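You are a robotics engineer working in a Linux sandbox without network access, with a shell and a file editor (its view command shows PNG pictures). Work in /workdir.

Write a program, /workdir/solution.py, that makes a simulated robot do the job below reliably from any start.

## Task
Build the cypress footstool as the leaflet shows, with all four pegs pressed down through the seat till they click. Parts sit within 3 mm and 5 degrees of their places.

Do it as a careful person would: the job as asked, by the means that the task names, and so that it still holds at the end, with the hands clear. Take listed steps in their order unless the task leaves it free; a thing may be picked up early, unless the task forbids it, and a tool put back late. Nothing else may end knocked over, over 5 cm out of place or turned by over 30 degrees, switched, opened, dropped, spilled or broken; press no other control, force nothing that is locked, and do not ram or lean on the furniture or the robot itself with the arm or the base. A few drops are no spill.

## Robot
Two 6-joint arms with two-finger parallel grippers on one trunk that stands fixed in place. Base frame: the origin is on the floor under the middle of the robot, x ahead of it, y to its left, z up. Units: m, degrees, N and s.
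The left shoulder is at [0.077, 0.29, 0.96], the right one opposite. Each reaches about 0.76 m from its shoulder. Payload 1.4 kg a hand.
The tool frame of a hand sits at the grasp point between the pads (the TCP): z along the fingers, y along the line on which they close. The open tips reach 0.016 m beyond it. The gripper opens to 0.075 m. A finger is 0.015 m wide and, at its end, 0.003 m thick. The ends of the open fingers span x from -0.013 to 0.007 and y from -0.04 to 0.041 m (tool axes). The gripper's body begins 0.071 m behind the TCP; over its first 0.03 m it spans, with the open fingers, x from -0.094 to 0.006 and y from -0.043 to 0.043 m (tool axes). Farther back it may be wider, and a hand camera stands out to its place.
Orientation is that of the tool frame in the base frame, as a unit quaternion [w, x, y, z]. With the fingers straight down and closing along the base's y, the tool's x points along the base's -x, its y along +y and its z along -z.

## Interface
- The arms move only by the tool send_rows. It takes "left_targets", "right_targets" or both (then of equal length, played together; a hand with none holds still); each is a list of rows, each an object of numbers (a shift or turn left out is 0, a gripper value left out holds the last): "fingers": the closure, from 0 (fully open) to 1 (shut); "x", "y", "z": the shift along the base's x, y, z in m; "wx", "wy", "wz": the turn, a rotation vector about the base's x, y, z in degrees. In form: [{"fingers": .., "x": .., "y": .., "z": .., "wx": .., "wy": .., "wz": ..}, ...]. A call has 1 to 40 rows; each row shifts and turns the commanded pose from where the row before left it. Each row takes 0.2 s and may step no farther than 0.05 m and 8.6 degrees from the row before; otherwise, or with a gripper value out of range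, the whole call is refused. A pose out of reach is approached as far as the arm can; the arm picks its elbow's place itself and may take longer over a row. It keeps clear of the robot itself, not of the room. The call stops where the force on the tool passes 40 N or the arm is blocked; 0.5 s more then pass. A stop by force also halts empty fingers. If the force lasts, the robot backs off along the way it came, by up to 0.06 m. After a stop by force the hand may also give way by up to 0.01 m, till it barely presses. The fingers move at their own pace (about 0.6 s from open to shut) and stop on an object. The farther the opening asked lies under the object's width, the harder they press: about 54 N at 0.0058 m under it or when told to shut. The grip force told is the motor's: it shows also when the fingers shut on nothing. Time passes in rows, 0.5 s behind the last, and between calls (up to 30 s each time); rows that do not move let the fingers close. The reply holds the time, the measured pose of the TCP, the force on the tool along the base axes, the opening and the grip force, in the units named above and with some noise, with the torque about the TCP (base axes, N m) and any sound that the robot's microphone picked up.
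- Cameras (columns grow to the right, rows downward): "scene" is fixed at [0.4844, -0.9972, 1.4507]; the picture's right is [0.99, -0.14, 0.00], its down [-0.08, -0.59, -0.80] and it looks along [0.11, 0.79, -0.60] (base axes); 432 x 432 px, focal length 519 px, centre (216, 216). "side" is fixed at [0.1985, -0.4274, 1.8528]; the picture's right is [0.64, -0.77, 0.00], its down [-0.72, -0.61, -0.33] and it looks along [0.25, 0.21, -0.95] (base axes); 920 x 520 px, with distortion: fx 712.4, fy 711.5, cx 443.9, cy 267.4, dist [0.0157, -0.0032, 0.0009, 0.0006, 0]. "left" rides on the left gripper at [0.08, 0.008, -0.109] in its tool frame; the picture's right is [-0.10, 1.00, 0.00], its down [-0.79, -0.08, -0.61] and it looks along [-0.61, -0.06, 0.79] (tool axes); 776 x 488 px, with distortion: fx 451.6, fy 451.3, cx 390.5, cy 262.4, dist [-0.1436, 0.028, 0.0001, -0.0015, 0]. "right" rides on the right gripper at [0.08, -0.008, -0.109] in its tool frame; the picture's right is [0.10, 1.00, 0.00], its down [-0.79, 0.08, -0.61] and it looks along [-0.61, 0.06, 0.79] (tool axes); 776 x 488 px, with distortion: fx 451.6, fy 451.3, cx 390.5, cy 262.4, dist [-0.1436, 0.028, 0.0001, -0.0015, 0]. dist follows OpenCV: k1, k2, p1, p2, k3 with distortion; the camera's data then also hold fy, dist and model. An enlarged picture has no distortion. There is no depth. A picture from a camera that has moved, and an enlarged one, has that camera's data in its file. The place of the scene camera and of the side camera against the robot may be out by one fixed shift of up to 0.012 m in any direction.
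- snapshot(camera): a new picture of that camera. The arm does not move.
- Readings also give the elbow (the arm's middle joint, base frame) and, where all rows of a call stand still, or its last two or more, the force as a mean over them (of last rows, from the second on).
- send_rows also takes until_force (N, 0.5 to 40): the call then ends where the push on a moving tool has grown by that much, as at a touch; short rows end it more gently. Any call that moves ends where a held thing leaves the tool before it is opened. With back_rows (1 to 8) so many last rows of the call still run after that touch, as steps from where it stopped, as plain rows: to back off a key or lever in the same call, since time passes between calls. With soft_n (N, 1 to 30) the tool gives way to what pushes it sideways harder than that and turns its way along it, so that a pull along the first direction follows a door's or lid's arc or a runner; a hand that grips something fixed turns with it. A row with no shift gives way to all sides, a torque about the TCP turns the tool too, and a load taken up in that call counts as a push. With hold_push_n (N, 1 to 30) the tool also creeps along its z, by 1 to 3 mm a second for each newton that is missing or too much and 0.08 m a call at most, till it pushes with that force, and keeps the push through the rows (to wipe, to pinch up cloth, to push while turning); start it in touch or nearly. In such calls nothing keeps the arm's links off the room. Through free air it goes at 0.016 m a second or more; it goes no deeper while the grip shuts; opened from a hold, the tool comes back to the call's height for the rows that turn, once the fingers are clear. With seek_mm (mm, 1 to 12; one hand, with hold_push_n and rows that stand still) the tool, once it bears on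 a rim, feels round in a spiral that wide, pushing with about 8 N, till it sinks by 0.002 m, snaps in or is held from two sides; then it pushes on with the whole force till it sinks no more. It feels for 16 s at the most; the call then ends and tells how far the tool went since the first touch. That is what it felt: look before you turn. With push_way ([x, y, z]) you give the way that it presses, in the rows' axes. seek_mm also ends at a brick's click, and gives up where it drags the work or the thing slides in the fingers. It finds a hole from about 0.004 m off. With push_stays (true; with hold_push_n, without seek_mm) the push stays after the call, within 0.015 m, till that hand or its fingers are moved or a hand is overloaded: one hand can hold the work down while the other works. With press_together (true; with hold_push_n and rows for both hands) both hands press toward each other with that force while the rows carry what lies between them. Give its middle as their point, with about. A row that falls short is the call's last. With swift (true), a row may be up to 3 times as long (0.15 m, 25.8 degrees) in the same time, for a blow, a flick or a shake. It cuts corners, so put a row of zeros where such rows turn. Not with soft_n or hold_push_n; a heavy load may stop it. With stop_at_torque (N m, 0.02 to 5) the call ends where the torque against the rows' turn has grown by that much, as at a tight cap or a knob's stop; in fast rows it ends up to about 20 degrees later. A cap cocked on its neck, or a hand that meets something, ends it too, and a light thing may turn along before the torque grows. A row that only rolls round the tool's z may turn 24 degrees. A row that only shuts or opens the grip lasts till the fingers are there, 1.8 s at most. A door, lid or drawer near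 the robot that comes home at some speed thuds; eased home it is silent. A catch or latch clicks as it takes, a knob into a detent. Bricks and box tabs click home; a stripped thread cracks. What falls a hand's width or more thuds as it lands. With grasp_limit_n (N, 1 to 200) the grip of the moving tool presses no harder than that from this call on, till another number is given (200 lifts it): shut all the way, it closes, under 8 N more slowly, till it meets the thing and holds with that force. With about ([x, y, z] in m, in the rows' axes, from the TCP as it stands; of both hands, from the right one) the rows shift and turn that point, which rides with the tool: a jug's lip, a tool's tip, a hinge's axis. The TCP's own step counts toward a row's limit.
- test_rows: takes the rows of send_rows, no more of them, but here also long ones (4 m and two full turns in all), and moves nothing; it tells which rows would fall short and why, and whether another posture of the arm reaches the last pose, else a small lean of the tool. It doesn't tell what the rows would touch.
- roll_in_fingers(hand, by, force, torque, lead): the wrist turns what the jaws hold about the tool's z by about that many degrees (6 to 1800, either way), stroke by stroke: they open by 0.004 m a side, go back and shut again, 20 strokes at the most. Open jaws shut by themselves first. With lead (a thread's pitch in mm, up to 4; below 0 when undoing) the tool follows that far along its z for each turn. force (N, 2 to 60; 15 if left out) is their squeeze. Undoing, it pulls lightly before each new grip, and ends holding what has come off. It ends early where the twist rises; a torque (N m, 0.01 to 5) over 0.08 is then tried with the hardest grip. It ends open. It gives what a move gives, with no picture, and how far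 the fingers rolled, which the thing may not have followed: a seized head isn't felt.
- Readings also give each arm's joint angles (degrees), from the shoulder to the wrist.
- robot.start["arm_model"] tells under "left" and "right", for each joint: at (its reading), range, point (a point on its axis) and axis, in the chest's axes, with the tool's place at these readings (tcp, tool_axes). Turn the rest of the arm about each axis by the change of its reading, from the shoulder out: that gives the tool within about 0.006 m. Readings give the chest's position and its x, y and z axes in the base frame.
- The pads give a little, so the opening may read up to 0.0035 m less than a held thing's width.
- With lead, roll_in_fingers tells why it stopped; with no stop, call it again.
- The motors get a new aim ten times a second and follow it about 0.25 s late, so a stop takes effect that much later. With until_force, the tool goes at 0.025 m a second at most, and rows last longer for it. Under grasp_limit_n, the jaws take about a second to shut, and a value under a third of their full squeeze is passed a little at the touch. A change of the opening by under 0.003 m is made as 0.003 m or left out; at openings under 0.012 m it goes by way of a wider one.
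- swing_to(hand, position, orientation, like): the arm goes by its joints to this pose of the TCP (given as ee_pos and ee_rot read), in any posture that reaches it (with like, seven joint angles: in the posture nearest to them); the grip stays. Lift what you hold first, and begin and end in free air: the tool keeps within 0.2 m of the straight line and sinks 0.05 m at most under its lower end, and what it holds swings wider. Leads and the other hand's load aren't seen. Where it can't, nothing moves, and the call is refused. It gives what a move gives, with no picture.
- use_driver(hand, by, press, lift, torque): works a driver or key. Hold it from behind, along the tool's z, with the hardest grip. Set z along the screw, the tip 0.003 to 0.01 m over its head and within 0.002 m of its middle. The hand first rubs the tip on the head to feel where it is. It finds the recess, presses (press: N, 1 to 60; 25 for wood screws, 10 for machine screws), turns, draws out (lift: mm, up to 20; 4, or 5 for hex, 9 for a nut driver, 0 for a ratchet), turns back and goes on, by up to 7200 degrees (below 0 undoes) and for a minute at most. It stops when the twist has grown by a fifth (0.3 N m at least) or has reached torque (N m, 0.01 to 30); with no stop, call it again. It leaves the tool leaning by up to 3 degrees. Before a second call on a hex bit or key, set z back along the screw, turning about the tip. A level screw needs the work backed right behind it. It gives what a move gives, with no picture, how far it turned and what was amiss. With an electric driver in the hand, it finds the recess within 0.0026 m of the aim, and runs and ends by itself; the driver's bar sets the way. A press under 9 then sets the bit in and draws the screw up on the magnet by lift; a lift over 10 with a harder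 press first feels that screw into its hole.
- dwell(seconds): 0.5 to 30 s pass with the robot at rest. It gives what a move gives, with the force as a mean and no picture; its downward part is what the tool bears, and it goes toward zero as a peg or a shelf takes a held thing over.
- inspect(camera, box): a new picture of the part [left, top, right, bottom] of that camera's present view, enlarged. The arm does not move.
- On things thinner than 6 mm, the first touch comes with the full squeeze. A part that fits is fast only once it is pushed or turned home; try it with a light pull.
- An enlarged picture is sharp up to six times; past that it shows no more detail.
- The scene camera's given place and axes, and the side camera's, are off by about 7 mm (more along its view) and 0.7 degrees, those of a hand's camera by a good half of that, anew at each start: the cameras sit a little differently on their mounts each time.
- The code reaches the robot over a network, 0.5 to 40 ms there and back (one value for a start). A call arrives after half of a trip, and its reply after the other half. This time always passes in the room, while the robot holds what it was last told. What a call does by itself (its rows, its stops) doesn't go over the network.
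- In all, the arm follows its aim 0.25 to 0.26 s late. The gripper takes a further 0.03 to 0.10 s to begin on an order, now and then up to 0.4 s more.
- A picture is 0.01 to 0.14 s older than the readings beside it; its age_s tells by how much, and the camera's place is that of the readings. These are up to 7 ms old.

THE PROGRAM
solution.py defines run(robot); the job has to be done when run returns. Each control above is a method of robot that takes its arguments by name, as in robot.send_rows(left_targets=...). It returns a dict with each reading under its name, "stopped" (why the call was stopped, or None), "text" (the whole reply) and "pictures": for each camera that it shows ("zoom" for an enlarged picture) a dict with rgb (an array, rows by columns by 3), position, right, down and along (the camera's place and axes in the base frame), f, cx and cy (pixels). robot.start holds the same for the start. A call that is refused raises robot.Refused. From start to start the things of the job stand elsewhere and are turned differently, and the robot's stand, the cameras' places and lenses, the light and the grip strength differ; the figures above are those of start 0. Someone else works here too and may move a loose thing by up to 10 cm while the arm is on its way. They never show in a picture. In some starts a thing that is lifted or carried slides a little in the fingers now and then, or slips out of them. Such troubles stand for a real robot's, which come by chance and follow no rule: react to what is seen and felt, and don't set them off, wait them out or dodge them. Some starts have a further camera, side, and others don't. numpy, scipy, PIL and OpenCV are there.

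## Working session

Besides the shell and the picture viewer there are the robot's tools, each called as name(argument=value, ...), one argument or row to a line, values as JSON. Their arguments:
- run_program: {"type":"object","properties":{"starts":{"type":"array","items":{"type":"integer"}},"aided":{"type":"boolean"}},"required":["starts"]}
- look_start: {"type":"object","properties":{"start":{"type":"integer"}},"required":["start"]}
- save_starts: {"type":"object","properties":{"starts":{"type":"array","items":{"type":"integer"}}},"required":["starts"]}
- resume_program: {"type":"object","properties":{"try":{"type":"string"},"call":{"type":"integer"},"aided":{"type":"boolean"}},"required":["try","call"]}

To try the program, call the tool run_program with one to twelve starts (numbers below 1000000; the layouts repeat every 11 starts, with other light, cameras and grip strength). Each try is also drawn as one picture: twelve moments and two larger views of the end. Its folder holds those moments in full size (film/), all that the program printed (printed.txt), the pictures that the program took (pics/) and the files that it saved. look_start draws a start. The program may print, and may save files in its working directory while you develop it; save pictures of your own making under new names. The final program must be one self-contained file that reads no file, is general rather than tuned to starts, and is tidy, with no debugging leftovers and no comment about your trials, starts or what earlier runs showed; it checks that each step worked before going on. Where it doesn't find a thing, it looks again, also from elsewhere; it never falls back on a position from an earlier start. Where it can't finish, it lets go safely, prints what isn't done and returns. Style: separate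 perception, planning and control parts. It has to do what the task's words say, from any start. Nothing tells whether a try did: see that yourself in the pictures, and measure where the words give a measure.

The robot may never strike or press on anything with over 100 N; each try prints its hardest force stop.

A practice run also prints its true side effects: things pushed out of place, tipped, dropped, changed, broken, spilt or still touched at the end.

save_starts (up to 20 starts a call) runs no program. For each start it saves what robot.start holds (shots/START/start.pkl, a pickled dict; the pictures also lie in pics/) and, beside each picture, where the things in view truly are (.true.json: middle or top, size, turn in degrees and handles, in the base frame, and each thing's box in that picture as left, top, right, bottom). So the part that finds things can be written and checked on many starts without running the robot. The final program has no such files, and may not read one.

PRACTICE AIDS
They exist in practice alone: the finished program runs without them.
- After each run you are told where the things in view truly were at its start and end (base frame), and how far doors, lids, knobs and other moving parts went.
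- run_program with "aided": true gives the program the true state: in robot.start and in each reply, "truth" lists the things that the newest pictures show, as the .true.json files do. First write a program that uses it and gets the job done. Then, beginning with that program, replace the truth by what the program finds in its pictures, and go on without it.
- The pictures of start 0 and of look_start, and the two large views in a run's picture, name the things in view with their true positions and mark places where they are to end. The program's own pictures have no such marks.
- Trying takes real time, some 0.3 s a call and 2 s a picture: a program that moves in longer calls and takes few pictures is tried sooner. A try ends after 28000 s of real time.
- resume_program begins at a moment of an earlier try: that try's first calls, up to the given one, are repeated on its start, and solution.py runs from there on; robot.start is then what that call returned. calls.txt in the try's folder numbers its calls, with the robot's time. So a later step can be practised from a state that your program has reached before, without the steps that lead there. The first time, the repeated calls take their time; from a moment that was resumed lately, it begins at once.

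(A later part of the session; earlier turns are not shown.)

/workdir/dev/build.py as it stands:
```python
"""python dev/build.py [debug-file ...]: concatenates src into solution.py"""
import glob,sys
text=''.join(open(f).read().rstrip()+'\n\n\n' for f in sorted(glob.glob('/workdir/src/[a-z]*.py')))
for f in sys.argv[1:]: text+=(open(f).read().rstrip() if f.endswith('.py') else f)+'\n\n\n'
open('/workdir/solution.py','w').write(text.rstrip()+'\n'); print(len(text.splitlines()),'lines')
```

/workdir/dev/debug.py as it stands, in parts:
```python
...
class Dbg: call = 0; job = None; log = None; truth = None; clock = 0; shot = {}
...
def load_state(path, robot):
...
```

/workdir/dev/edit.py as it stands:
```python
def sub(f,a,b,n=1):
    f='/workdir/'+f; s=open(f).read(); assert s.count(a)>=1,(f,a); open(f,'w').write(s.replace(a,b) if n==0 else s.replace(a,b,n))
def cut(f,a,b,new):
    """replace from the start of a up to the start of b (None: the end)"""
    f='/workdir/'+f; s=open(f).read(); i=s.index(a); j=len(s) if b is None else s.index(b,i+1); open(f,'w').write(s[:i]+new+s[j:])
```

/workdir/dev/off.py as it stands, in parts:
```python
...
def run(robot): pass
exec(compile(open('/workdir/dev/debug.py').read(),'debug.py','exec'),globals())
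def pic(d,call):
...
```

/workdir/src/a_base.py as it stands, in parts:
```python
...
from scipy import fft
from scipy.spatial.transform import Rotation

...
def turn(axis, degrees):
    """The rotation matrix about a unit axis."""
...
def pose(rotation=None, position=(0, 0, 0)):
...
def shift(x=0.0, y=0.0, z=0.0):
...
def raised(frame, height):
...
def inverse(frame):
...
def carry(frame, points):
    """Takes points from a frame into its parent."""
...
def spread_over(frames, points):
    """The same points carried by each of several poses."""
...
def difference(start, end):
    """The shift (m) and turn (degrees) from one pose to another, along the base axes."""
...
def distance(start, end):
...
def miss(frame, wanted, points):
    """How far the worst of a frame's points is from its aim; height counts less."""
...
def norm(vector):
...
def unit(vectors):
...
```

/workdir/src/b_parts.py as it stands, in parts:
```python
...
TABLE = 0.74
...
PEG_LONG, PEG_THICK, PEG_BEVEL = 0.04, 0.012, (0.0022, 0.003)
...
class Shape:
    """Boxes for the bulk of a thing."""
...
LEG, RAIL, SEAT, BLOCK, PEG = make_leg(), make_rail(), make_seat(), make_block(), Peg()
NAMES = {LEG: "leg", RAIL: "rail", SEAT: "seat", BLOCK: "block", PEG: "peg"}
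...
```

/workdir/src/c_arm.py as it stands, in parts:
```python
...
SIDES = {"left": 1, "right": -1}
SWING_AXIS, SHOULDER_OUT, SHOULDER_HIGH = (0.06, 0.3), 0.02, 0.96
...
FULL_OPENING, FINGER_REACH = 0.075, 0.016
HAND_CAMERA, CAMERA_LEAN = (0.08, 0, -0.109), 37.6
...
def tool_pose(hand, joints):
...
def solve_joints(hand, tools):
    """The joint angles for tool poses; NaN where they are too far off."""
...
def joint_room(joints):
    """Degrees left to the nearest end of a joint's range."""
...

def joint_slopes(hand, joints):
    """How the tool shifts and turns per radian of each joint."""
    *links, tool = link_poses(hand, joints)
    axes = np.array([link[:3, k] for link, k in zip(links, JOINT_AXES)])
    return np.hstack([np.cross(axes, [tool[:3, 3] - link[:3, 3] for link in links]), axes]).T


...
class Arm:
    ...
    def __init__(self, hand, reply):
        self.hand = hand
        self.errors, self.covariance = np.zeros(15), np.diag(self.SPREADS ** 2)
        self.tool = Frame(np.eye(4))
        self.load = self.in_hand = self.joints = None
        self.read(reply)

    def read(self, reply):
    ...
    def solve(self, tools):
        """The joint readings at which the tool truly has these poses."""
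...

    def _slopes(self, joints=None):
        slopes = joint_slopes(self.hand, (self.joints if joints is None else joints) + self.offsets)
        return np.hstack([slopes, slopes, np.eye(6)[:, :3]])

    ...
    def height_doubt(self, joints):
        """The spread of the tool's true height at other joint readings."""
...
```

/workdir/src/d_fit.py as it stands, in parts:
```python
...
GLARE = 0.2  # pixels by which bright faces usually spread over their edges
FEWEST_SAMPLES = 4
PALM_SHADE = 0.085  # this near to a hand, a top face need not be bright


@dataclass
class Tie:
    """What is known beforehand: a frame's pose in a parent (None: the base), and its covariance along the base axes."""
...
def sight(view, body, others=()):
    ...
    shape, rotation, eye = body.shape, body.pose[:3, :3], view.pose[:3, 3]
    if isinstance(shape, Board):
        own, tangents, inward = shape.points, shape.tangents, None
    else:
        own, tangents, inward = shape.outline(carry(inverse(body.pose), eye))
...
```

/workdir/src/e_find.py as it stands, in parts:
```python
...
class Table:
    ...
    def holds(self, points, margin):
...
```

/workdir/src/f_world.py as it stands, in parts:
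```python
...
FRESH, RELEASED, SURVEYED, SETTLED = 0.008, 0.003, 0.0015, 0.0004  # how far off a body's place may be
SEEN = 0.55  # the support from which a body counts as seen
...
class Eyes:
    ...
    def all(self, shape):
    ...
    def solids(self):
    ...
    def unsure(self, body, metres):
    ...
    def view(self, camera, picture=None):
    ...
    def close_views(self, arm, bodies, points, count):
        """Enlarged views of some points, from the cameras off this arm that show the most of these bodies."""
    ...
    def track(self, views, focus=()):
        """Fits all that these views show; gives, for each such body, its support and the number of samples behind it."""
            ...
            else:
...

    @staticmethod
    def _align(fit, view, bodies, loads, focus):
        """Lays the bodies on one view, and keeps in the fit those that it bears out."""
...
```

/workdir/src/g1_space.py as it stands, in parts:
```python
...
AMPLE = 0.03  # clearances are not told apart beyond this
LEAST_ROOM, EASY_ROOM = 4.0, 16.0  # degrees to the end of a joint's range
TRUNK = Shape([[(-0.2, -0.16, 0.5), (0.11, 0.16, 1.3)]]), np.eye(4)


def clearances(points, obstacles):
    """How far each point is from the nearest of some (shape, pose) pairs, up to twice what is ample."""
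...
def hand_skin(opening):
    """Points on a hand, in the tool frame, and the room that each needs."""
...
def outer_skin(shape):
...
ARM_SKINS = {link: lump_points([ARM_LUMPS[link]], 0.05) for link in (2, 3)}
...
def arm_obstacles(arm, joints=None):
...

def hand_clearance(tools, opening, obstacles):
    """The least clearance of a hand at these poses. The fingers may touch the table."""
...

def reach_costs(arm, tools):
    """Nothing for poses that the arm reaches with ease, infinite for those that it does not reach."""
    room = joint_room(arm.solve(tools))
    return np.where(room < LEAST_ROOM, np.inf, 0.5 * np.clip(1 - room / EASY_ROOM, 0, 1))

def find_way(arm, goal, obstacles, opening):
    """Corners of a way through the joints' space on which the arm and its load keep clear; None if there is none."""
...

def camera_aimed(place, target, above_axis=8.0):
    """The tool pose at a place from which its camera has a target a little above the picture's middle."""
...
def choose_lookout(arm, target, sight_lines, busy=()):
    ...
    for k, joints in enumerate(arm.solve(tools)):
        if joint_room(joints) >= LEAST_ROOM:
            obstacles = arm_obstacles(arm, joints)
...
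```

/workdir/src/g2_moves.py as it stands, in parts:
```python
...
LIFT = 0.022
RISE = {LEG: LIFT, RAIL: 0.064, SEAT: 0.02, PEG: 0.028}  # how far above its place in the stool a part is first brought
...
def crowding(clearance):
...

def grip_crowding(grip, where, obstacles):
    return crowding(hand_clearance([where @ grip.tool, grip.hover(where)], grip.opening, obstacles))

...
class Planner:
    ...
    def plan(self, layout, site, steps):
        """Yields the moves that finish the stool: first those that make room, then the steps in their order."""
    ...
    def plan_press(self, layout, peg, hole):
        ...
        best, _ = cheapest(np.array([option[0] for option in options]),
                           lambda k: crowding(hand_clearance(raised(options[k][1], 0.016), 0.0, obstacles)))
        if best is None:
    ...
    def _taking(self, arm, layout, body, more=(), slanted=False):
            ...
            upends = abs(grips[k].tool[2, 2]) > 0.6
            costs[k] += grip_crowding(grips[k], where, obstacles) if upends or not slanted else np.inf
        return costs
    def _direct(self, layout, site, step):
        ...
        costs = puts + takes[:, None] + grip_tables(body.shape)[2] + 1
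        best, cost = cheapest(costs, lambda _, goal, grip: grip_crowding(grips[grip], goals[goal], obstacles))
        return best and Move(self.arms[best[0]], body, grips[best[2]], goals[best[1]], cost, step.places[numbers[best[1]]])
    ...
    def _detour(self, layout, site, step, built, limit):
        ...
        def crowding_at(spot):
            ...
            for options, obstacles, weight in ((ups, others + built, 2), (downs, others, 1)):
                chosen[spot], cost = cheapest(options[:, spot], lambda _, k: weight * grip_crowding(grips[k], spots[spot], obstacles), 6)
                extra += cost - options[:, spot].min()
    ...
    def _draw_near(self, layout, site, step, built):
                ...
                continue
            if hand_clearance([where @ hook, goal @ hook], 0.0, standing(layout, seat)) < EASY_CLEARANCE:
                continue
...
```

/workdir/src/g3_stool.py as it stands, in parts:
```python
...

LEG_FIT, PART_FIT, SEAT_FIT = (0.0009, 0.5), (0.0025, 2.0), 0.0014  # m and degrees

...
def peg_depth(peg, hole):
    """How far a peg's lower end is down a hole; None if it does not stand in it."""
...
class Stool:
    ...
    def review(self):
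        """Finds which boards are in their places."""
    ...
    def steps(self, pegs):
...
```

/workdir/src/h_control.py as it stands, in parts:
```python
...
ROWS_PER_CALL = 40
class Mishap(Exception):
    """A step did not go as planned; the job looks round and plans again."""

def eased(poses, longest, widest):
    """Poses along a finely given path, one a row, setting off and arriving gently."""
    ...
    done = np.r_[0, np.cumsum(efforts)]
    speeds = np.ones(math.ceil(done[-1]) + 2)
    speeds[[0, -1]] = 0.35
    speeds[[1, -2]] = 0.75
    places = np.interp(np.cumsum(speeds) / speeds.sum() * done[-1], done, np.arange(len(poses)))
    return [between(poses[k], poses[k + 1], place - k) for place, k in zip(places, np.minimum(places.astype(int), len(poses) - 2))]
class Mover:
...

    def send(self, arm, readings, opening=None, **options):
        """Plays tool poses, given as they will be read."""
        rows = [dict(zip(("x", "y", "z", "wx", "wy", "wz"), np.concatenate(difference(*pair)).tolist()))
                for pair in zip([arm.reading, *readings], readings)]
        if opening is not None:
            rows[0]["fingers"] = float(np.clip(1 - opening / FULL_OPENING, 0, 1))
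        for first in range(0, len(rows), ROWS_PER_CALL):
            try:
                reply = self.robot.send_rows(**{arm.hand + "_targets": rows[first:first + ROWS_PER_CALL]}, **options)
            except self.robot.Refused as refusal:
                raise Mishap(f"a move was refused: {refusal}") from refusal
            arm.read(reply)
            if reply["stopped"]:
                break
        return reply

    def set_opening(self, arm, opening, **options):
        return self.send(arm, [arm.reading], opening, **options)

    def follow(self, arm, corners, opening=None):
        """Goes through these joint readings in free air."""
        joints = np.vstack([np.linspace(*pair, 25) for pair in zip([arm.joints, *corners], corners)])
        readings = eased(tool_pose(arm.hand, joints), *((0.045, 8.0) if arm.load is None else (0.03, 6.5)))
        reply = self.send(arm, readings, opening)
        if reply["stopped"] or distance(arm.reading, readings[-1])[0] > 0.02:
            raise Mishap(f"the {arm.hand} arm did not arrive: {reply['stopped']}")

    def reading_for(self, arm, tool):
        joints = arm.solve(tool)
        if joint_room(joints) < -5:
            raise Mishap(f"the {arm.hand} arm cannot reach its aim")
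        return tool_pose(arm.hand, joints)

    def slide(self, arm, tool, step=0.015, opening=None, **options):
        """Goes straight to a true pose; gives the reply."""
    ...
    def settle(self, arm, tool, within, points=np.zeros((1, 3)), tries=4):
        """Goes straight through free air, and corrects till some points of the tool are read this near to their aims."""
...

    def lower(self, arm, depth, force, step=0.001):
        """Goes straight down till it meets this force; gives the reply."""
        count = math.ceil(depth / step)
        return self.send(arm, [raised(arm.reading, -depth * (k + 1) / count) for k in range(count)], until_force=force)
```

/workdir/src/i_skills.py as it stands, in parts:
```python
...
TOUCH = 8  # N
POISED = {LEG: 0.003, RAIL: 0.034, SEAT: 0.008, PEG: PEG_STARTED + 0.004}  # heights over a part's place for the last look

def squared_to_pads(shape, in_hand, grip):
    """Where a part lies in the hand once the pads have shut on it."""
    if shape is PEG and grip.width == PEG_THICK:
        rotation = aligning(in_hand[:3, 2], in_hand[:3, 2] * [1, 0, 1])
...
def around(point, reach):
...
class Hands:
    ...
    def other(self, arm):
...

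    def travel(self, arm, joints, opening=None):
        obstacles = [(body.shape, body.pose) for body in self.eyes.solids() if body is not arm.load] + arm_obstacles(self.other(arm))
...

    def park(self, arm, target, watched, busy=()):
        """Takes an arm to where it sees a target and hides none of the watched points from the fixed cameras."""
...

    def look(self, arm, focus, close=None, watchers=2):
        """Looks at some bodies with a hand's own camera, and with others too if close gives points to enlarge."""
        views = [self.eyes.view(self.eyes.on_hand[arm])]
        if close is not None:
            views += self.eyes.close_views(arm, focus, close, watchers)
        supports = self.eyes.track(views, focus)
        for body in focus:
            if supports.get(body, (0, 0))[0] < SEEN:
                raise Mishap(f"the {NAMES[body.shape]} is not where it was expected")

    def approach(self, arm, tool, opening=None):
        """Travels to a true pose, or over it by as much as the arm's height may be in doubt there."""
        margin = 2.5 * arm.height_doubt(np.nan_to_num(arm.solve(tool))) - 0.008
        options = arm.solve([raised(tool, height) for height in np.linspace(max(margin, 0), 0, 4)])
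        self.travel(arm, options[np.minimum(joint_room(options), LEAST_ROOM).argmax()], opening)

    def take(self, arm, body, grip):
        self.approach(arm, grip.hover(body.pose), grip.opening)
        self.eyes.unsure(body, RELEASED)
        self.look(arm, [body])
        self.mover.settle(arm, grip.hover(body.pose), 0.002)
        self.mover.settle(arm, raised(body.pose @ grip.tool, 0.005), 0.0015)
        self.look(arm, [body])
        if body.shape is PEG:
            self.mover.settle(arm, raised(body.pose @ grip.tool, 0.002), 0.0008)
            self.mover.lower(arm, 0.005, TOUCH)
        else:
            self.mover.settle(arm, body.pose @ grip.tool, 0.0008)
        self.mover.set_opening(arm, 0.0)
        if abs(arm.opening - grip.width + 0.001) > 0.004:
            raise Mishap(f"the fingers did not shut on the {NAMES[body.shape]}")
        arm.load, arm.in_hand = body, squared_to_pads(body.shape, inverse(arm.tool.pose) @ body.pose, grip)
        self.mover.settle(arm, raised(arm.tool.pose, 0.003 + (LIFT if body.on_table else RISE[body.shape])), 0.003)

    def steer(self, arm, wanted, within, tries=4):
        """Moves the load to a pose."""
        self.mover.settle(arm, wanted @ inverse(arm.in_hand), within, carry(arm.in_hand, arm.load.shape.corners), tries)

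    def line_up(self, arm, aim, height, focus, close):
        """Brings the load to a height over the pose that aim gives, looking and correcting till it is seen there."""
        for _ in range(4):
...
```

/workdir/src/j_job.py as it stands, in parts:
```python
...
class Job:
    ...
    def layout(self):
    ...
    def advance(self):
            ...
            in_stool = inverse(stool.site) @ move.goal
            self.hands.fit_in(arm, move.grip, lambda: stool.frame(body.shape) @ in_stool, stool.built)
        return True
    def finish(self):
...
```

```bash
cd /workdir; cp -r src /tmp/src_ctx3; cat > /tmp/e1.py <<'E'
import sys; sys.path.insert(0,'/workdir/dev')
from edit import *
sub('src/a_base.py','from scipy.spatial.transform import Rotation','from scipy.sparse.csgraph import dijkstra\nfrom scipy.spatial.transform import Rotation')
sub('src/c_arm.py','''def joint_slopes(''','''def body_gap(tools):
    """How far hands are from the bar under the shoulders and from the arms' feet, which the robot keeps them off."""
    centres, radii = np.array([(0.09, 0, -0.111), (-0.04, 0, -0.061), (-0.019, 0, -0.016)]), (0.026, 0.08, 0.058)
    x, y, z = np.moveaxis(spread_over(tools, centres), -1, 0)
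    bar = np.hypot(np.maximum(x - 0.16, 0), np.maximum(z - 0.842, 0))
    foot = np.hypot(np.maximum(np.hypot(x - 0.05, np.abs(y) - SWING_AXIS[1]) - 0.065, 0), np.maximum(z - 0.995, 0))
    return (np.minimum(bar, foot) - radii).min(-1)


def joint_slopes(''')
sub('src/c_arm.py','''        self.load = self.in_hand = self.joints = None
''','''        self.load = self.in_hand = self.grip = self.joints = None
        self.barred = []  # joint readings at which a move has failed
''')
sub('src/c_arm.py','''    def _slopes(self, joints=None):''','''    def room(self, joints):
        """Degrees left to the end of a joint's range, or millimetres to the robot's body if these are fewer."""
        rows = np.reshape(joints, (-1, 6))
        room = joint_room(rows)
        near = (room > -10) & (rows[:, 2] > 0.5 * np.minimum(rows[:, 0] * SIDES[self.hand] + 40, 30) - 10)
        room[near] = np.minimum(room[near], 1000 * body_gap(tool_pose(self.hand, rows[near])))
        for barred in self.barred:
            room[np.abs(rows - barred).max(1) < 6] = 0
        return room.reshape(np.shape(joints)[:-1])

    def _slopes(self, joints=None):''')
sub('src/c_arm.py',"near = (room > -10) & (rows[:, 2] > 0.5 * np.minimum(rows[:, 0] * SIDES[self.hand] + 40, 30) - 10)","near = room > -10")
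sub('src/g1_space.py','room = joint_room(arm.solve(tools))','room = arm.room(arm.solve(tools))')
sub('src/g1_space.py','if joint_room(joints) >= LEAST_ROOM:','if arm.room(joints) >= LEAST_ROOM:')
cut('src/g1_space.py','def find_way(','def camera_aimed(','''class WayFinder:
    """Finds ways through the joints' space on which an arm keeps clear, and its load stays low over the bare table."""

    def __init__(self, arm, goal, obstacles, table, opening):
        self.arm, self.obstacles, self.table = arm, obstacles, table
        self.skin, self.room = hand_skin(round(opening, 3))
        if arm.load is not None:
            load = carry(arm.in_hand, outer_skin(arm.load.shape))
            self.skin, self.room = np.vstack([self.skin, load]), np.r_[self.room, np.full(len(load), 0.002)]
        self.ends = np.array([arm.joints, goal])
        self.end_tools = arm.links(self.ends)[-1]
        self.end_gaps = self._clearance(self.ends)

    def search(self):
        """The corners of the way, as joint readings; None if there is none."""
        if self.arm.load is None and self._passable(*self.ends, 0.025):
            return self.ends[1:]
        corners = self._corners()
        for wanted in (0.025, 0.014, 0.006):
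            stops = np.vstack([self.ends, corners[self._is_clear(corners, wanted)][:90]])
            costs, passed = self._costs(stops), set()
            for _ in range(150):
                lengths, before = dijkstra(costs, indices=1, return_predecessors=True)
                if np.isinf(lengths[0]):
                    break
                way = [0]
                while way[-1] != 1:
                    way.append(before[way[-1]])
                for first, second in zip(way, way[1:]):
                    if (first, second) not in passed and not self._passable(stops[first], stops[second], wanted):
                        costs[first, second] = costs[second, first] = np.inf
                        break
                    passed.add((first, second))
                else:
                    return stops[way[1:]]
        return None

    def _corners(self):
        """Joint readings over both ends, and scattered between them."""
        chance, count = np.random.default_rng(len(self.arm.barred)), 300
        over = [raised(tool, height) for height in (0.015, 0.035, 0.07, 0.12, 0.17) for tool in self.end_tools]
        shares = chance.uniform(-0.1, 1.1, (count, 1))
        joints = self.ends[0] + shares.clip(0, 1) * (self.ends[1] - self.ends[0])
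        if self.arm.load is None or self.arm.load.shape is PEG:
            joints[:, 3:] += chance.normal(size=(count, 3)) * [12, 5, 15]
        tools = self.arm.links(joints)[-1]
        first, last = self.end_tools[:, :3, 3]
        tools[:, :2, 3] = (first + shares * (last - first))[:, :2] + chance.normal(size=(count, 2)) * chance.uniform(0.01, 0.11, (count, 1))
        tools[:, 2, 3] = np.interp(chance.uniform(size=count) ** 1.5, (0, 1), (min(first[2], last[2]), max(first[2], last[2], 0.95) + 0.1))
        return self.arm.solve(np.vstack([over, tools[np.abs(tools[:, 1, 3]) < 0.58]]))

    def _costs(self, stops):
        """What each straight stretch costs: its length, weighed by the harm that a slip would do on it."""
        costs = np.linalg.norm((stops[:, None] - stops) * [1, 1, 1, 0.6, 0.6, 0.4], axis=2)
        if self.arm.load is not None:
            first, second = np.triu_indices(len(stops), 1)
            shares = np.array([0.1, 0.3, 0.5, 0.7, 0.9])[:, None, None]
            loads = self.arm.links(stops[first] + shares * (stops[second] - stops[first]))[-1] @ self.arm.in_hand
            points = spread_over(loads, self.arm.load.shape.corners)
            harm = ((points[..., 2].min(-1) - TABLE) / 0.05).clip(0.5, None)
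            harm += 4 * sum(~self.table.holds(points, margin) for margin in (-0.01, 0.015, 0.04))
            points[..., 2] = TABLE + 0.01
            shadows = [(shape, pose(where[:3, :3], (*where[:2, 3], TABLE))) for shape, where in self.obstacles if shape in (LEG, RAIL, SEAT, BLOCK)]
            harm += 3 * (clearances(np.concatenate([points[..., ::3, :], points.mean(-2, keepdims=True)], -2), shadows).min(-1) < 0.005)
            costs[first, second] *= harm.mean(0)
            costs[second, first] = costs[first, second]
        return costs + 6

    def _clearance(self, joints):
        links = self.arm.links(joints)
        points = spread_over(links[-1], self.skin)
        gaps = (np.minimum(clearances(points, self.obstacles), points[..., 2] - TABLE) - self.room).min(-1)
        points = np.concatenate([spread_over(links[link], points) for link, points in ARM_SKINS.items()], -2)
        return np.minimum(gaps, clearances(points, self.obstacles).min(-1) - 0.01)

    def _is_clear(self, joints, wanted):
        """Near the ends, no more clearance is asked for than these have."""
        clear = self.arm.room(joints) >= min(1.0, *self.arm.room(self.ends) - 1)
        if clear.any():
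            places = self.arm.links(joints[clear])[-1][:, None, :3, 3]
            allowed = (self.end_gaps - 0.002 + 6 * wanted * np.linalg.norm(places - self.end_tools[:, :3, 3], axis=2)).min(1)
            clear[clear] = self._clearance(joints[clear]) >= np.minimum(allowed, wanted)
        return clear

    def _passable(self, first, second, wanted):
        joints = np.linspace(first, second, int(np.abs(second - first).max() / 2) + 3)
        return all(self._is_clear(joints[2::5], wanted)) and all(self._is_clear(joints, wanted))


''')
sub('src/g1_space.py','TRUNK = Shape([[(-0.2, -0.16, 0.5), (0.11, 0.16, 1.3)]]), np.eye(4)\n','TRUNK = Shape([[(-0.2, -0.45, 0.5), (0.15, 0.45, 0.84)]]), np.eye(4)\n')
E
python /tmp/e1.py; tail -22 runs/008_start2/log.txt | cut -c1-200 | head -8; grep -n "advance\|^take\|^put\|^fit" runs/008_start2/log.txt runs/008_start7/log.txt | cut -c1-200; grep -h "take\|cmd" runs/008_start2/log.txt | tail -4 | cut -c1-200
```

```text
    while self.advance():
          ~~~~~~~~~~~~^^
  File "solution.py", line 2374, in advance
    return _advance(self)
  File "solution.py", line 2257, in advance
    self.hands.put_down(arm, move.grip, move.goal)
    ~~~~~~~~~~~~~~~~~~~^^^^^^^^^^^^^^^^^^^^^^^^^^^
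  File "solution.py", line 2362, in outer
runs/008_start2/log.txt:8:== advance at call 6 4s site [440.0 25.0 740.0] y90.0 t0.0 built 0 
runs/008_start2/log.txt:11:take right peg [398.7 0.3 746.0] y-124.6 t90.0  
runs/008_start2/log.txt:21:put_down right   
runs/008_start2/log.txt:30:    while self.advance():
runs/008_start2/log.txt:32:  File "solution.py", line 2374, in advance
runs/008_start2/log.txt:33:    return _advance(self)
runs/008_start2/log.txt:34:  File "solution.py", line 2257, in advance
runs/008_start7/log.txt:8:== advance at call 6 4s site [380.0 -200.0 740.0] y90.0 t0.0 built 0 
runs/008_start7/log.txt:11:take right peg [502.5 -86.6 746.0] y-86.9 t90.0  
runs/008_start7/log.txt:22:put_down right   
runs/008_start7/log.txt:32:== advance at call 26 43s site [380.0 -200.0 740.0] y90.0 t0.0 built 0 
runs/008_start7/log.txt:35:take right leg [461.9 -256.4 740.0] y89.0 t0.0  
runs/008_start7/log.txt:45:put_down right   
runs/008_start7/log.txt:54:== advance at call 44 61s site [380.3 -200.2 740.0] y90.2 t0.0 built 1 leg[0.0 0.0 0.0] y-0.0 t0.0 
runs/008_start7/log.txt:57:take left leg [533.9 42.3 740.0] y60.9 t0.0  
runs/008_start7/log.txt:67:fit_in left    
runs/008_start7/log.txt:77:    while self.advance():
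runs/008_start7/log.txt:79:  File "solution.py", line 2374, in advance
runs/008_start7/log.txt:80:    return _advance(self)
runs/008_start7/log.txt:81:  File "solution.py", line 2260, in advance
   13 26s r n1 cmd[-0.1 -1.0 -4.3] 0.5d got[0.6 -1.1 -4.4] F[-1 0 0] w31.9 g0    
   14 28s r n5 cmd[0.0 0.0 -5.0] 0.0d got[-0.8 -0.1 -0.9] F[-2 -1 -0] w31.9 g0 {'until_force': 8} STOP in row 5 (right hand): touch  ['stopped in row 5 (right hand)']
   15 29s r n1 cmd[0.0 0.0 0.0] 0.0d got[-0.1 0.0 0.0] F[0 -0 -0] w10.6 g59    
   16 30s r n2 cmd[0.2 0.2 24.9] 0.0d got[0.8 -0.8 22.4] F[0 1 -0] w10.6 g59    
```

```bash
cd /workdir; cat > /tmp/e2.py <<'E'
import sys; sys.path.insert(0,'/workdir/dev')
from edit import *
sub('src/g1_space.py','TRUNK = Shape([[(-0.2, -0.45, 0.5), (0.15, 0.45, 0.84)]]), np.eye(4)\n','')
cut('src/h_control.py','    def send(','    def set_opening(','''    def send(self, arm, readings, opening=None, **options):
        """Plays tool poses, given as they will be read."""
        rows = [dict(zip(("x", "y", "z", "wx", "wy", "wz"), np.concatenate(difference(*pair)).tolist()))
                for pair in zip([arm.reading, *readings], readings)]
        if opening is not None:
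            rows[0]["fingers"] = float(np.clip(1 - opening / FULL_OPENING, 0, 1))
        for first in range(0, len(rows), ROWS_PER_CALL):
            try:
                reply = self.robot.send_rows(**{arm.hand + "_targets": rows[first:first + ROWS_PER_CALL]}, **options)
            except self.robot.Refused as refusal:
                raise Mishap(f"a move was refused: {refusal}") from refusal
            arm.read(reply)
            if reply["stopped"]:
                break
        if arm.load is not None and ("left the tool" in (reply["stopped"] or "") or arm.opening < arm.grip.width - 0.007):
            body, arm.load = arm.load, None
            raise Dropped(body)
        if "out of reach" in reply["text"] and distance(arm.reading, readings[-1])[0] > 0.004:
            arm.barred.append(solve_joints(arm.hand, readings[-1]))
            raise Mishap(f"the {arm.hand} arm fell short of its aim")
        return reply

''')
sub('src/h_control.py','''def eased(''','''class Dropped(Mishap):
    def __init__(self, body):
        super().__init__(f"the {NAMES[body.shape]} slipped out of the fingers")
        self.body = body


def eased(''')
cut('src/h_control.py','    def follow(','    def reading_for(','''    def follow(self, arm, corners, opening=None):
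        """Goes through these joint readings in free air."""
        pace = (0.045, 8.0) if arm.load is None else (0.022, 6.5)
        readings = [reading for pair in zip([arm.joints, *corners], corners) for reading in eased(tool_pose(arm.hand, np.linspace(*pair, 25)), *pace)]
        reply = self.send(arm, readings, opening)
        if reply["stopped"] or distance(arm.reading, readings[-1])[0] > 0.02:
            raise Mishap(f"the {arm.hand} arm did not arrive: {reply['stopped']}")

''')
sub('src/h_control.py','''    speeds = np.ones(math.ceil(done[-1]) + 2)
    speeds[[0, -1]] = 0.35
    speeds[[1, -2]] = 0.75
''','''    speeds = np.ones(math.ceil(done[-1] + 1.8))
    speeds[[1, -2]] = 0.75
    speeds[[0, -1]] = 0.35
''')
cut('src/h_control.py','    def lower(',None,'''    def lower(self, arm, depth, force, step=0.001):
        """Goes straight down till it meets this force; gives the reply."""
        return self.slide(arm, raised(arm.tool.pose, -depth), step, until_force=force)
''')
sub('src/h_control.py','''        if joint_room(joints) < -5:
            raise Mishap(f"the {arm.hand} arm cannot reach its aim")''','''        if joint_room(joints) < -5:
            arm.barred.append(arm.joints)
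            raise Mishap(f"the {arm.hand} arm cannot reach its aim")''')
cut('src/i_skills.py','    def travel(','    def park(','''    def obstacles(self, arm, *without):
        bodies = [body for body in self.eyes.solids() if body is not arm.load and body not in without]
        return [(body.shape, body.pose) for body in bodies] + arm_obstacles(self.other(arm))

    def travel(self, arm, joints, opening=None):
        way = None
        if joint_room(joints) > -5:
            way = WayFinder(arm, joints, self.obstacles(arm), self.eyes.table, max(arm.opening, opening or 0)).search()
        if way is None:
            arm.barred.append(joints)
            raise Mishap(f"the {arm.hand} arm finds no free way")
        self.mover.follow(arm, way, opening)

''')
cut('src/i_skills.py','    def look(',None,'''    def look(self, arm, focus, close=None, watchers=2):
        """Looks at some bodies with a hand's own camera, and with others too if close gives points to enlarge."""
        views = [self.eyes.view(self.eyes.on_hand[arm])]
        if close is not None:
            views += self.eyes.close_views(arm, focus, close, watchers)
        unseen = self.eyes.find_again(views, focus)
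        if unseen:
            raise Mishap(f"the {NAMES[unseen[0].shape]} is not where it was expected")

    def approach(self, arm, tool, opening=None):
        """Travels to a true pose, or over it by as much as the arm's height may be in doubt there."""
        margin = 2.5 * arm.height_doubt(np.nan_to_num(arm.solve(tool))) - 0.008
        options = arm.solve([raised(tool, height) for height in np.linspace(max(margin, 0), 0, 4)])
        self.travel(arm, options[np.minimum(arm.room(options), LEAST_ROOM).argmax()], opening)

    def take(self, arm, body, grip):
        self.eyes.unsure(body, RELEASED)
        vantage = choose_vantage(arm, body, grip, self.obstacles(arm))
        if vantage is not None:
            self.approach(arm, vantage, grip.opening)
            self.look(arm, [body])
        self.approach(arm, grip.hover(body.pose), grip.opening)
        self.look(arm, [body])
        self.mover.settle(arm, grip.hover(body.pose), 0.002)
        self.mover.settle(arm, raised(body.pose @ grip.tool, 0.005), 0.0015)
        self.look(arm, [body])
        where = body.pose
        if body.shape is PEG:
            self.mover.settle(arm, raised(where @ grip.tool, 0.002), 0.0008)
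            if self.mover.lower(arm, 0.008, TOUCH)["stopped"]:
                where = raised(where, np.clip(arm.tool.pose[2, 3] - (where @ grip.tool)[2, 3] + 0.0005, -0.004, 0.004))
        else:
            self.mover.settle(arm, where @ grip.tool, 0.0008)
        self.mover.set_opening(arm, 0.0)
        arm.grip = grip
        if abs(arm.opening - grip.width + 0.001) > 0.004:
            raise Mishap(f"the fingers did not shut on the {NAMES[body.shape]}")
        arm.load, arm.in_hand = body, squared_to_pads(body.shape, inverse(arm.tool.pose) @ where, grip)
        self.mover.settle(arm, raised(arm.tool.pose, 0.003 + (LIFT if body.on_table else RISE[body.shape])), 0.003)

    def steer(self, arm, wanted, within, tries=4):
        """Moves the load to a pose."""
        self.mover.settle(arm, wanted @ inverse(arm.in_hand), within, carry(arm.in_hand, arm.load.shape.corners), tries)

    def line_up(self, arm, aim, height, focus, close):
        """Brings the load to a height over the pose that aim gives, looking and correcting till it is seen there."""
        for _ in range(4):
            self.steer(arm, raised(aim(), height), 0.001)
            self.eyes.unsure(arm.load, SURVEYED)
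            self.look(arm, focus, close)
            if miss(arm.load.pose, raised(aim(), height), arm.load.shape.corners) < 0.002:
                return
        raise Mishap(f"the {NAMES[arm.load.shape]} could not be lined up")

    def set_down(self, arm, goal, beyond=0.004):
        """Lowers the load till it rests; gives the height that it then has over its goal."""
        drop = arm.load.pose[2, 3] - goal[2, 3]
        if drop < 0.008 or not self.mover.lower(arm, drop - 0.004, TOUCH, 0.002)["stopped"]:
            self.mover.lower(arm, arm.load.pose[2, 3] - goal[2, 3] + beyond, TOUCH)
        return arm.load.pose[2, 3] - goal[2, 3]

    def let_go(self, arm):
        body, arm.load = arm.load, None
        self.mover.set_opening(arm, arm.grip.opening)
        body.on_table = body.corners[:, 2].min() < TABLE + 0.01
        self.eyes.unsure(body, RELEASED)
        self.mover.settle(arm, arm.tool.pose @ shift(z=-arm.grip.back_off), 0.005)

    def bring(self, arm, wanted):
        self.approach(arm, wanted @ inverse(arm.in_hand))
        self.eyes.unsure(arm.load, RELEASED)

    def put_down(self, arm, goal):
        body = arm.load
        self.bring(arm, raised(goal, LIFT))
        self.look(arm, [body], np.vstack([body.corners, carry(goal, body.shape.corners)]), 1)
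        self.steer(arm, raised(goal, 0.004), 0.0015)
        self.set_down(arm, goal, 0.01)
        self.let_go(arm)
        self.look(arm, [body])

    def fit_in(self, arm, aim, built):
        """Puts the load into the stool, at the pose that aim gives."""
        body = arm.load
        self.bring(arm, raised(aim(), RISE[body.shape]))
        if body.shape is PEG:
            focus, close = [body, built[-1]], around(aim()[:3, 3], 0.055)
        else:
            focus = [body, *built[:2]]
            close = np.vstack([carry(aim(), body.shape.corners), *(part.corners for part in focus)])
        self.look(arm, focus, close)
        height = POISED[body.shape]
        for _ in range(3):
            self.line_up(arm, aim, height, focus, close)
            if body.shape is LEG:
                self.steer(arm, raised(aim(), 0.001), 0.0006, 12)
                break
            self.steer(arm, raised(aim(), height - 0.001), 0.0007, 10)
            if self.set_down(arm, aim(), 0.0 if body.shape is PEG else 0.004) < SHORTFALL[body.shape]:
                break
            self.mover.settle(arm, raised(arm.tool.pose, aim()[2, 3] + height - body.pose[2, 3]), 0.003)
        else:
            raise Mishap(f"the {NAMES[body.shape]} does not go in")
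        self.look(arm, focus, close)
        self.let_go(arm)
        if body.shape is PEG:
            self.eyes.unsure(body, FRESH)
        self.look(arm, focus, close)

    def press(self, move, hole, seat):
        arm, peg = move.arm, move.body

        def over_peg(height):
            return pose(move.rotation, carry(hole(), Z * (PEG_LONG - peg_depth(peg, hole()) + height)) - move.rotation @ move.tip)

        close = around(hole()[:3, 3], 0.055)
        self.approach(arm, over_peg(0.02), 0.0)
        self.look(arm, [seat], close, 1)
        rise = PEG_LONG - peg_depth(peg, hole())
        self.mover.settle(arm, over_peg(0.004), 0.0008)
        for force in (8, 15, 25):
            reply = self.mover.lower(arm, arm.tool.pose[2, 3] - over_peg(-rise - 0.012)[2, 3], force, 0.001)
            self.look(arm, [seat], close, 1)
        self.mover.settle(arm, raised(arm.tool.pose, 0.03), 0.004)
        peg.pose = raised(peg.pose, -rise)
        self.look(arm, [seat], close)
''')
sub('src/i_skills.py','''

def squared_to_pads''','''SHORTFALL = {RAIL: 0.004, SEAT: 0.0025, PEG: 0.005}  # a part that stops this far above its place has met something


def squared_to_pads''')
sub('src/g1_space.py','''@dataclass
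class Grip:''','''def choose_vantage(arm, body, grip, obstacles):
    """A pose from which to see a peg from above before taking it at a slant; None if the grip needs none or has none."""
    hover = grip.hover(body.pose)
    if body.shape is PEG and hover[2, 0] < -0.4:
        for degrees, height in itertools.product((30, 20, 10), (0.03, 0.015, 0.05)):
            tool = shift(*body.middle + Z * height) @ pose(turn(hover[:3, 1], degrees)) @ shift(*-body.middle) @ hover
            if arm.room(arm.solve(tool)) >= LEAST_ROOM and hand_clearance([tool], grip.opening, obstacles) > 0.012:
                return tool
    return None


@dataclass
class Grip:''')
sub('src/f_world.py','''    @staticmethod
    def _align(''','''    def find_again(self, views, focus):
        """Tracks, and once more over a wider range for those of the focus that fit badly; gives the ones that still do."""
        for _ in range(2):
            supports = self.track(views, focus)
            unseen = [body for body in focus if supports.get(body, (1, 0))[0] < SEEN]
            if not unseen:
                break
            for body in unseen:
                self.unsure(body, FRESH)
        return unseen

    @staticmethod
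    def _align(''')
sub('src/d_fit.py','''    if isinstance(shape, Board):
        own, tangents''','''    if shape is PEG and abs(rotation[2, 2]) < 0.5 and unit(eye - body.middle)[2] < GRAZING:
        return None
    if isinstance(shape, Board):
        own, tangents''')
sub('src/d_fit.py','FEWEST_SAMPLES = 4\n','FEWEST_SAMPLES = 4\nGRAZING = 0.33  # the sine of the lowest angle from which a lying peg shows its colour\n')
sub('src/j_job.py','self.hands.put_down(arm, move.grip, move.goal)','self.hands.put_down(arm, move.goal)')
sub('src/j_job.py','self.hands.fit_in(arm, move.grip, lambda','self.hands.fit_in(arm, lambda')
sub('src/g3_stool.py','(0.0009, 0.5), (0.0025, 2.0)','(0.0014, 0.8), (0.0025, 2.0)')
E
python /tmp/e2.py; cat > /tmp/wf.py <<'E'
import sys; sys.path.insert(0,'/workdir/dev')
from off import *
for ck in ('008_start2/ck/move6','008_start10/ck/move132','008_start6/ck/move236','008_start7/ck/move44','008_start7/ck/move6'):
    job,_=load_state('/workdir/runs/%s.pkl'%ck,None); Dbg.job=job
    for a in job.arms: a.barred=[]
    st=job.stool; st.review(); t0=time.time()
    m=next(job.planner.plan(job.layout(),st.site,st.steps(job.eyes.all(PEG)))); arm=m.arm; H=job.hands; t1=time.time()
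    v=choose_vantage(arm,m.body,m.grip,H.obstacles(arm)); 
    print(ck,arm.hand,NAMES[m.body.shape],'%.1f'%(t1-t0),'vantage',None if v is None else (v[:3,3]-m.body.middle,carry(v,HAND_CAMERA)-m.body.middle))
    def go(T):
        t0=time.time(); j=arm.solve(T); w=WayFinder(arm,j,[(b.shape,b.pose) for b in job.eyes.solids() if b is not arm.load],job.eyes.table,m.grip.opening); way=w.search()
        print('   %.1fs'%(time.time()-t0),w.end_gaps,None if way is None else np.round(arm.links(np.vstack([arm.joints,way]))[-1][:,:3,3]*1000).astype(int).tolist()); arm.joints=j
    if v is not None: go(v)
    go(m.grip.hover(m.body.pose))
    arm.joints=arm.solve(raised(m.body.pose@m.grip.tool,0.025)); arm.load=m.body; arm.in_hand=inverse(m.grip.tool)
    go(raised(m.goal,RISE[m.body.shape]+0.005)@m.grip.tool)
E
python /tmp/wf.py
```

```text
008_start2/ck/move6 right peg 1.2 vantage None
   0.0s [0.05   0.0212] [[236, -300, 1009], [399, 0, 790]]
   1.6s [0.0223 0.0203] [[399, 0, 781], [451, -40, 851], [413, -174, 905], [460, -249, 908], [405, -240, 789]]
008_start10/ck/move132 right peg 0.1 vantage None
   0.1s [0.05   0.0306] [[230, -299, 1062], [393, 30, 910], [356, 4, 791]]
   1.7s [0.0223 0.0197] [[390, 2, 782], [503, 9, 782], [562, -245, 954], [424, -296, 951]]
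008_start6/ck/move236 left peg 0.1 vantage (array([-0.0074, -0.0227,  0.0953]), array([-0.0403, -0.1229,  0.1799]))
   0.1s [0.0138 0.0259] [[499, 55, 924], [410, 200, 1005], [425, 256, 841]]
   0.0s [ 0.0259 -0.0045] [[425, 256, 841], [416, 228, 791]]
   1.2s [-0.0051  0.0202] [[426, 261, 782], [438, 333, 789], [437, 301, 825], [490, 318, 934], [452, 122, 951]]
008_start7/ck/move44 left leg 0.0 vantage None
   0.0s [0.05   0.0242] [[233, 302, 1002], [505, 59, 911]]
   0.1s [0.023 0.025] [[529, 45, 868], [438, -45, 911], [374, -115, 870]]
008_start7/ck/move6 right peg 1.3 vantage None
   0.1s [0.05   0.0169] [[236, -388, 1001], [457, -139, 872], [503, -87, 790]]
   0.1s [0.0169 0.0134] [[503, -87, 781], [458, -59, 789], [455, 0, 789]]
```

```bash
cd /workdir; cat > /tmp/e3.py <<'E'
import sys; sys.path.insert(0,'/workdir/dev')
from edit import *
cut('src/g1_space.py','def hand_clearance(','def reach_costs(','''def link_clearances(links, obstacles):
    """The clearance of the forearm and the wrist, for each of some postures."""
    points = np.concatenate([spread_over(links[link], skin) for link, skin in ARM_SKINS.items()], -2)
    return clearances(points, obstacles).min(-1) - 0.01


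def arm_clearance(arm, tools, opening, obstacles):
    """The least clearance of an arm with its tool at these poses. The fingers may touch the table."""
    skin, room = hand_skin(opening)
    points = spread_over(np.asarray(tools), skin)
    above = np.where(room > 0.005, points[..., 2] - TABLE - room, np.where(points[..., 2] < TABLE - 0.001, -1, AMPLE))
    least = min(np.minimum(clearances(points, obstacles) - room, above).min(), AMPLE)
    return least if least < 0 else min(least, link_clearances(arm.links(arm.solve(tools)), obstacles).min())


''')
sub('src/g1_space.py','''        points = np.concatenate([spread_over(links[link], points) for link, points in ARM_SKINS.items()], -2)
        return np.minimum(gaps, clearances(points, self.obstacles).min(-1) - 0.01)''','''        return np.minimum(gaps, link_clearances(links, self.obstacles))''')
sub('src/g1_space.py','hand_clearance([tool], grip','arm_clearance(arm, [tool], grip')
f='src/g2_moves.py'
sub(f,'''def grip_crowding(grip, where, obstacles):
    return crowding(hand_clearance([where''','''def grip_crowding(arm, grip, where, obstacles):
    return crowding(arm_clearance(arm, [where''')
sub(f,'crowding(hand_clearance(raised(options[k][1], 0.016), 0.0, obstacles))','crowding(arm_clearance(options[k][2].arm, raised(options[k][1], 0.016), 0.0, obstacles))')
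sub(f,'grip_crowding(grips[k], where, obstacles)','grip_crowding(arm, grips[k], where, obstacles)')
sub(f,'lambda _, goal, grip: grip_crowding(grips[grip]','lambda arm, goal, grip: grip_crowding(self.arms[arm], grips[grip]')
sub(f,'lambda _, k: weight * grip_crowding(grips[k]','lambda arm, k: weight * grip_crowding(self.arms[arm], grips[k]')
sub(f,'hand_clearance([where @ hook','arm_clearance(arm, [where @ hook')
E
python /tmp/e3.py; python /tmp/wf.py | cut -c1-200; time python dev/plan1.py 0 1 2 3 5 6 7 8 9 10
```

```text
008_start2/ck/move6 right peg 1.3 vantage None
   0.0s [0.05   0.0212] [[236, -300, 1009], [399, 0, 790]]
   1.6s [0.0223 0.0203] [[399, 0, 781], [451, -40, 851], [413, -174, 905], [460, -249, 908], [405, -240, 789]]
008_start10/ck/move132 right peg 0.1 vantage None
   0.1s [0.05   0.0306] [[230, -299, 1062], [393, 30, 910], [356, 4, 791]]
   1.8s [0.0223 0.0197] [[390, 2, 782], [503, 9, 782], [562, -245, 954], [424, -296, 951]]
008_start6/ck/move236 right peg 0.1 vantage (array([-0.0305, -0.0171,  0.09  ]), array([-0.1342, -0.075 ,  0.1547]))
   0.0s [0.05   0.0384] [[227, -296, 1003], [322, 71, 836]]
   0.0s [0.0384 0.0312] [[322, 71, 836], [306, 62, 790]]
   0.5s [0.0223 0.0199] [[336, 78, 782], [348, 67, 793], [357, 113, 867], [351, 27, 924], [390, 46, 1002], [545, -69, 951]]
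008_start7/ck/move44 left leg 0.1 vantage None
   0.0s [0.05   0.0242] [[233, 302, 1002], [505, 59, 911]]
   0.1s [0.023 0.025] [[529, 45, 868], [438, -45, 911], [374, -115, 870]]
008_start7/ck/move6 right peg 1.4 vantage None
   0.1s [0.05   0.0138] [[236, -388, 1001], [508, -99, 827], [508, -99, 792]]
   0.2s [0.02   0.0303] [[504, -90, 783], [449, -101, 796], [443, -13, 828], [331, 26, 791]]
0 (0.4600 -0.2750 0.7400 yaw 75.0 11.2+1.0s 12 15.3 r peg*(15,1.2) r leg(12,1.0) r leg(12,1.0) r rail(0,1.3) r seat(-12,1.4) r peg(45,1.4) l peg*(0,1.2) r peg(45,1.4) l peg*(0,1.2) r peg(45,1.4) r peg*(0,1.3) r peg(45,1.7)
1 (0.4200 -0.1250 0.7400 yaw 75.0 19.1+1.3s 12 15.4 r peg*(15,1.2) l peg*(28,1.3) l peg*(0,1.2) r leg(0,1.0) r leg(32,1.2) r rail(0,1.0) l seat(40,1.5) r peg(45,1.3) r peg(45,1.4) l peg(45,1.7) l peg*(0,1.2) r peg(45,1.4)
2 (0.4400 0.0250 0.7400 yaw 90.0 10.0+1.1s 11 13.7 r peg*(0,1.2) r peg*(15,1.2) l peg*(28,1.4) r leg(12,1.0) l leg(32,1.2) r rail(22,1.1) l seat(12,1.0) r peg(45,1.4) l peg(45,1.4) l peg(45,1.4) r peg(45,1.5)
3 (0.3800 -0.2000 0.7400 yaw 90.0 14.8+1.3s 11 14.3 r peg*(0,1.2) r leg(0,1.0) r leg(32,1.2) r rail(22,1.4) l seat(40,1.4) r peg(45,1.3) r peg(45,1.4) l peg*(15,1.2) r peg(45,1.4) l peg*(28,1.3) r peg(45,1.6)
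5 (0.3800 -0.1250 0.7400 yaw 90.0 11.7+1.2s 12 16.2 r peg*(0,1.2) r leg(0,1.0) l leg(32,1.2) r rail*(32,1.7) r rail(32,1.2) l seat(32,1.2) r peg(45,1.4) r peg(45,1.7) l peg*(0,1.5) l peg(45,1.4) l peg*(0,1.4) r peg(45,1.4)
6 (0.4200 -0.0750 0.7400 yaw 105.0 13.6+0.7s 10 14.0 r leg(32,1.2) l leg(22,1.1) r rail(0,1.4) l seat(32,1.2) l peg(45,1.5) l peg(45,1.6) l peg*(38,2.0) r peg(45,1.4) l peg*(0,1.3) r peg(45,1.4)
7 (0.4200 -0.2000 0.7400 yaw 0.0 15.8+0.8s 11 13.9 r leg(12,1.0) l leg(32,1.2) r rail(0,1.0) l seat*(22,1.2) r seat(40,1.4) r peg(45,1.3) l peg(45,1.4) l peg*(0,1.2) r peg(45,1.4) l peg*(28,1.3) r peg(45,1.4)
8 (0.4600 -0.0500 0.7400 yaw 15.0 9.6+0.6s 9 12.4 r rail*(40,1.4) l leg(40,1.4) r leg(12,1.0) r rail(22,1.2) l seat(32,1.3) r peg(45,1.3) l peg(45,1.3) l peg(45,1.5) l peg(45,2.0)
9 (0.3800 -0.1750 0.7400 yaw 90.0 10.4+0.9s 10 13.0 l peg*(28,1.3) r leg(0,1.0) l leg(22,1.1) r rail(0,1.0) l seat(40,1.4) r peg(45,1.4) l peg(45,1.6) r peg(45,1.6) l peg*(0,1.3) r peg(45,1.4)
10 (0.3800 -0.1500 0.7400 yaw 0.0 13.2+0.7s 9 11.6 r leg(12,1.0) l leg(22,1.1) r rail(22,1.2) l seat(40,1.4) r peg(45,1.3) l peg(45,1.4) r peg(45,1.6) l peg*(0,1.2) r peg(45,1.4)
real	2m19.817s
user	2m23.717s
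sys	0m2.790s
```

```bash
cd /workdir; cat > /tmp/exp.py <<'E'
def resumed(job):
    for a in job.arms: a.barred=[]; a.grip=None
    job.finish()
E
python dev/build.py dev/debug.py /tmp/exp.py "RESUME='/workdir/runs/008_start6/ck/move236.pkl'" LAST_CALL=300
```

```text
2526 lines
```

resume_program(
  try="008_start6",
  call=236,
)

```text
start 6: the program ran to its end; ended at 276 s after 57 calls; force stops 0; side effects: none; picture: runs/011_start6/film.png
truly, at the start (base frame, m): footstool leg middle [0.576, 0.153, 0.806], turned -79.0 degrees; footstool leg middle [0.576, -0.06, 0.806], turned -80.0 degrees; footstool rail middle [0.491, -0.221, 0.762], turned -167.0 degrees; footstool seat middle [0.619, 0.396, 0.751], turned 137.0 degrees; cherry peg middle [0.437, 0.272, 0.746], turned 163.0 degrees; cherry peg middle [0.356, 0.081, 0.746], turned 122.0 degrees; cherry peg middle [0.435, 0.494, 0.746], turned 144.0 degrees; cherry peg middle [0.421, 0.375, 0.746], turned -106.0 degrees
truly, at the end (base frame, m): footstool leg middle [0.502, 0.104, 0.806], turned -88.0 degrees; footstool leg middle [0.506, -0.066, 0.806], turned -88.0 degrees; footstool rail middle [0.504, 0.019, 0.845], turned -88.0 degrees; footstool seat middle [0.504, 0.019, 0.879], turned 91.0 degrees; cherry peg middle [0.437, 0.272, 0.746], turned 163.0 degrees; cherry peg middle [0.552, -0.065, 0.883], turned -56.0 degrees; cherry peg middle [0.435, 0.494, 0.746], turned 144.0 degrees; cherry peg middle [0.421, 0.375, 0.746], turned -106.0 degrees; cypress footstool leaflet middle [0.829, -0.091, 0.873], turned -92.0 degrees
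, steps))
  File "solution.py", line 1792, in plan
    yield from self._done(layout, self._set_aside(layout, site, step, steps[:k]))
                                  ~~~~~~~~~~~~~~~^^^^^^^^^^^^^^^^^^^^^^^^^^^^^^^
  File "solution.py", line 1868, in _set_aside
    raise NoPlan(f"the {NAMES[step.body.shape]} cannot be moved out of the way")
<run_path>.NoPlan: the peg cannot be moved out of the way

calls 293 clock 276.3
```

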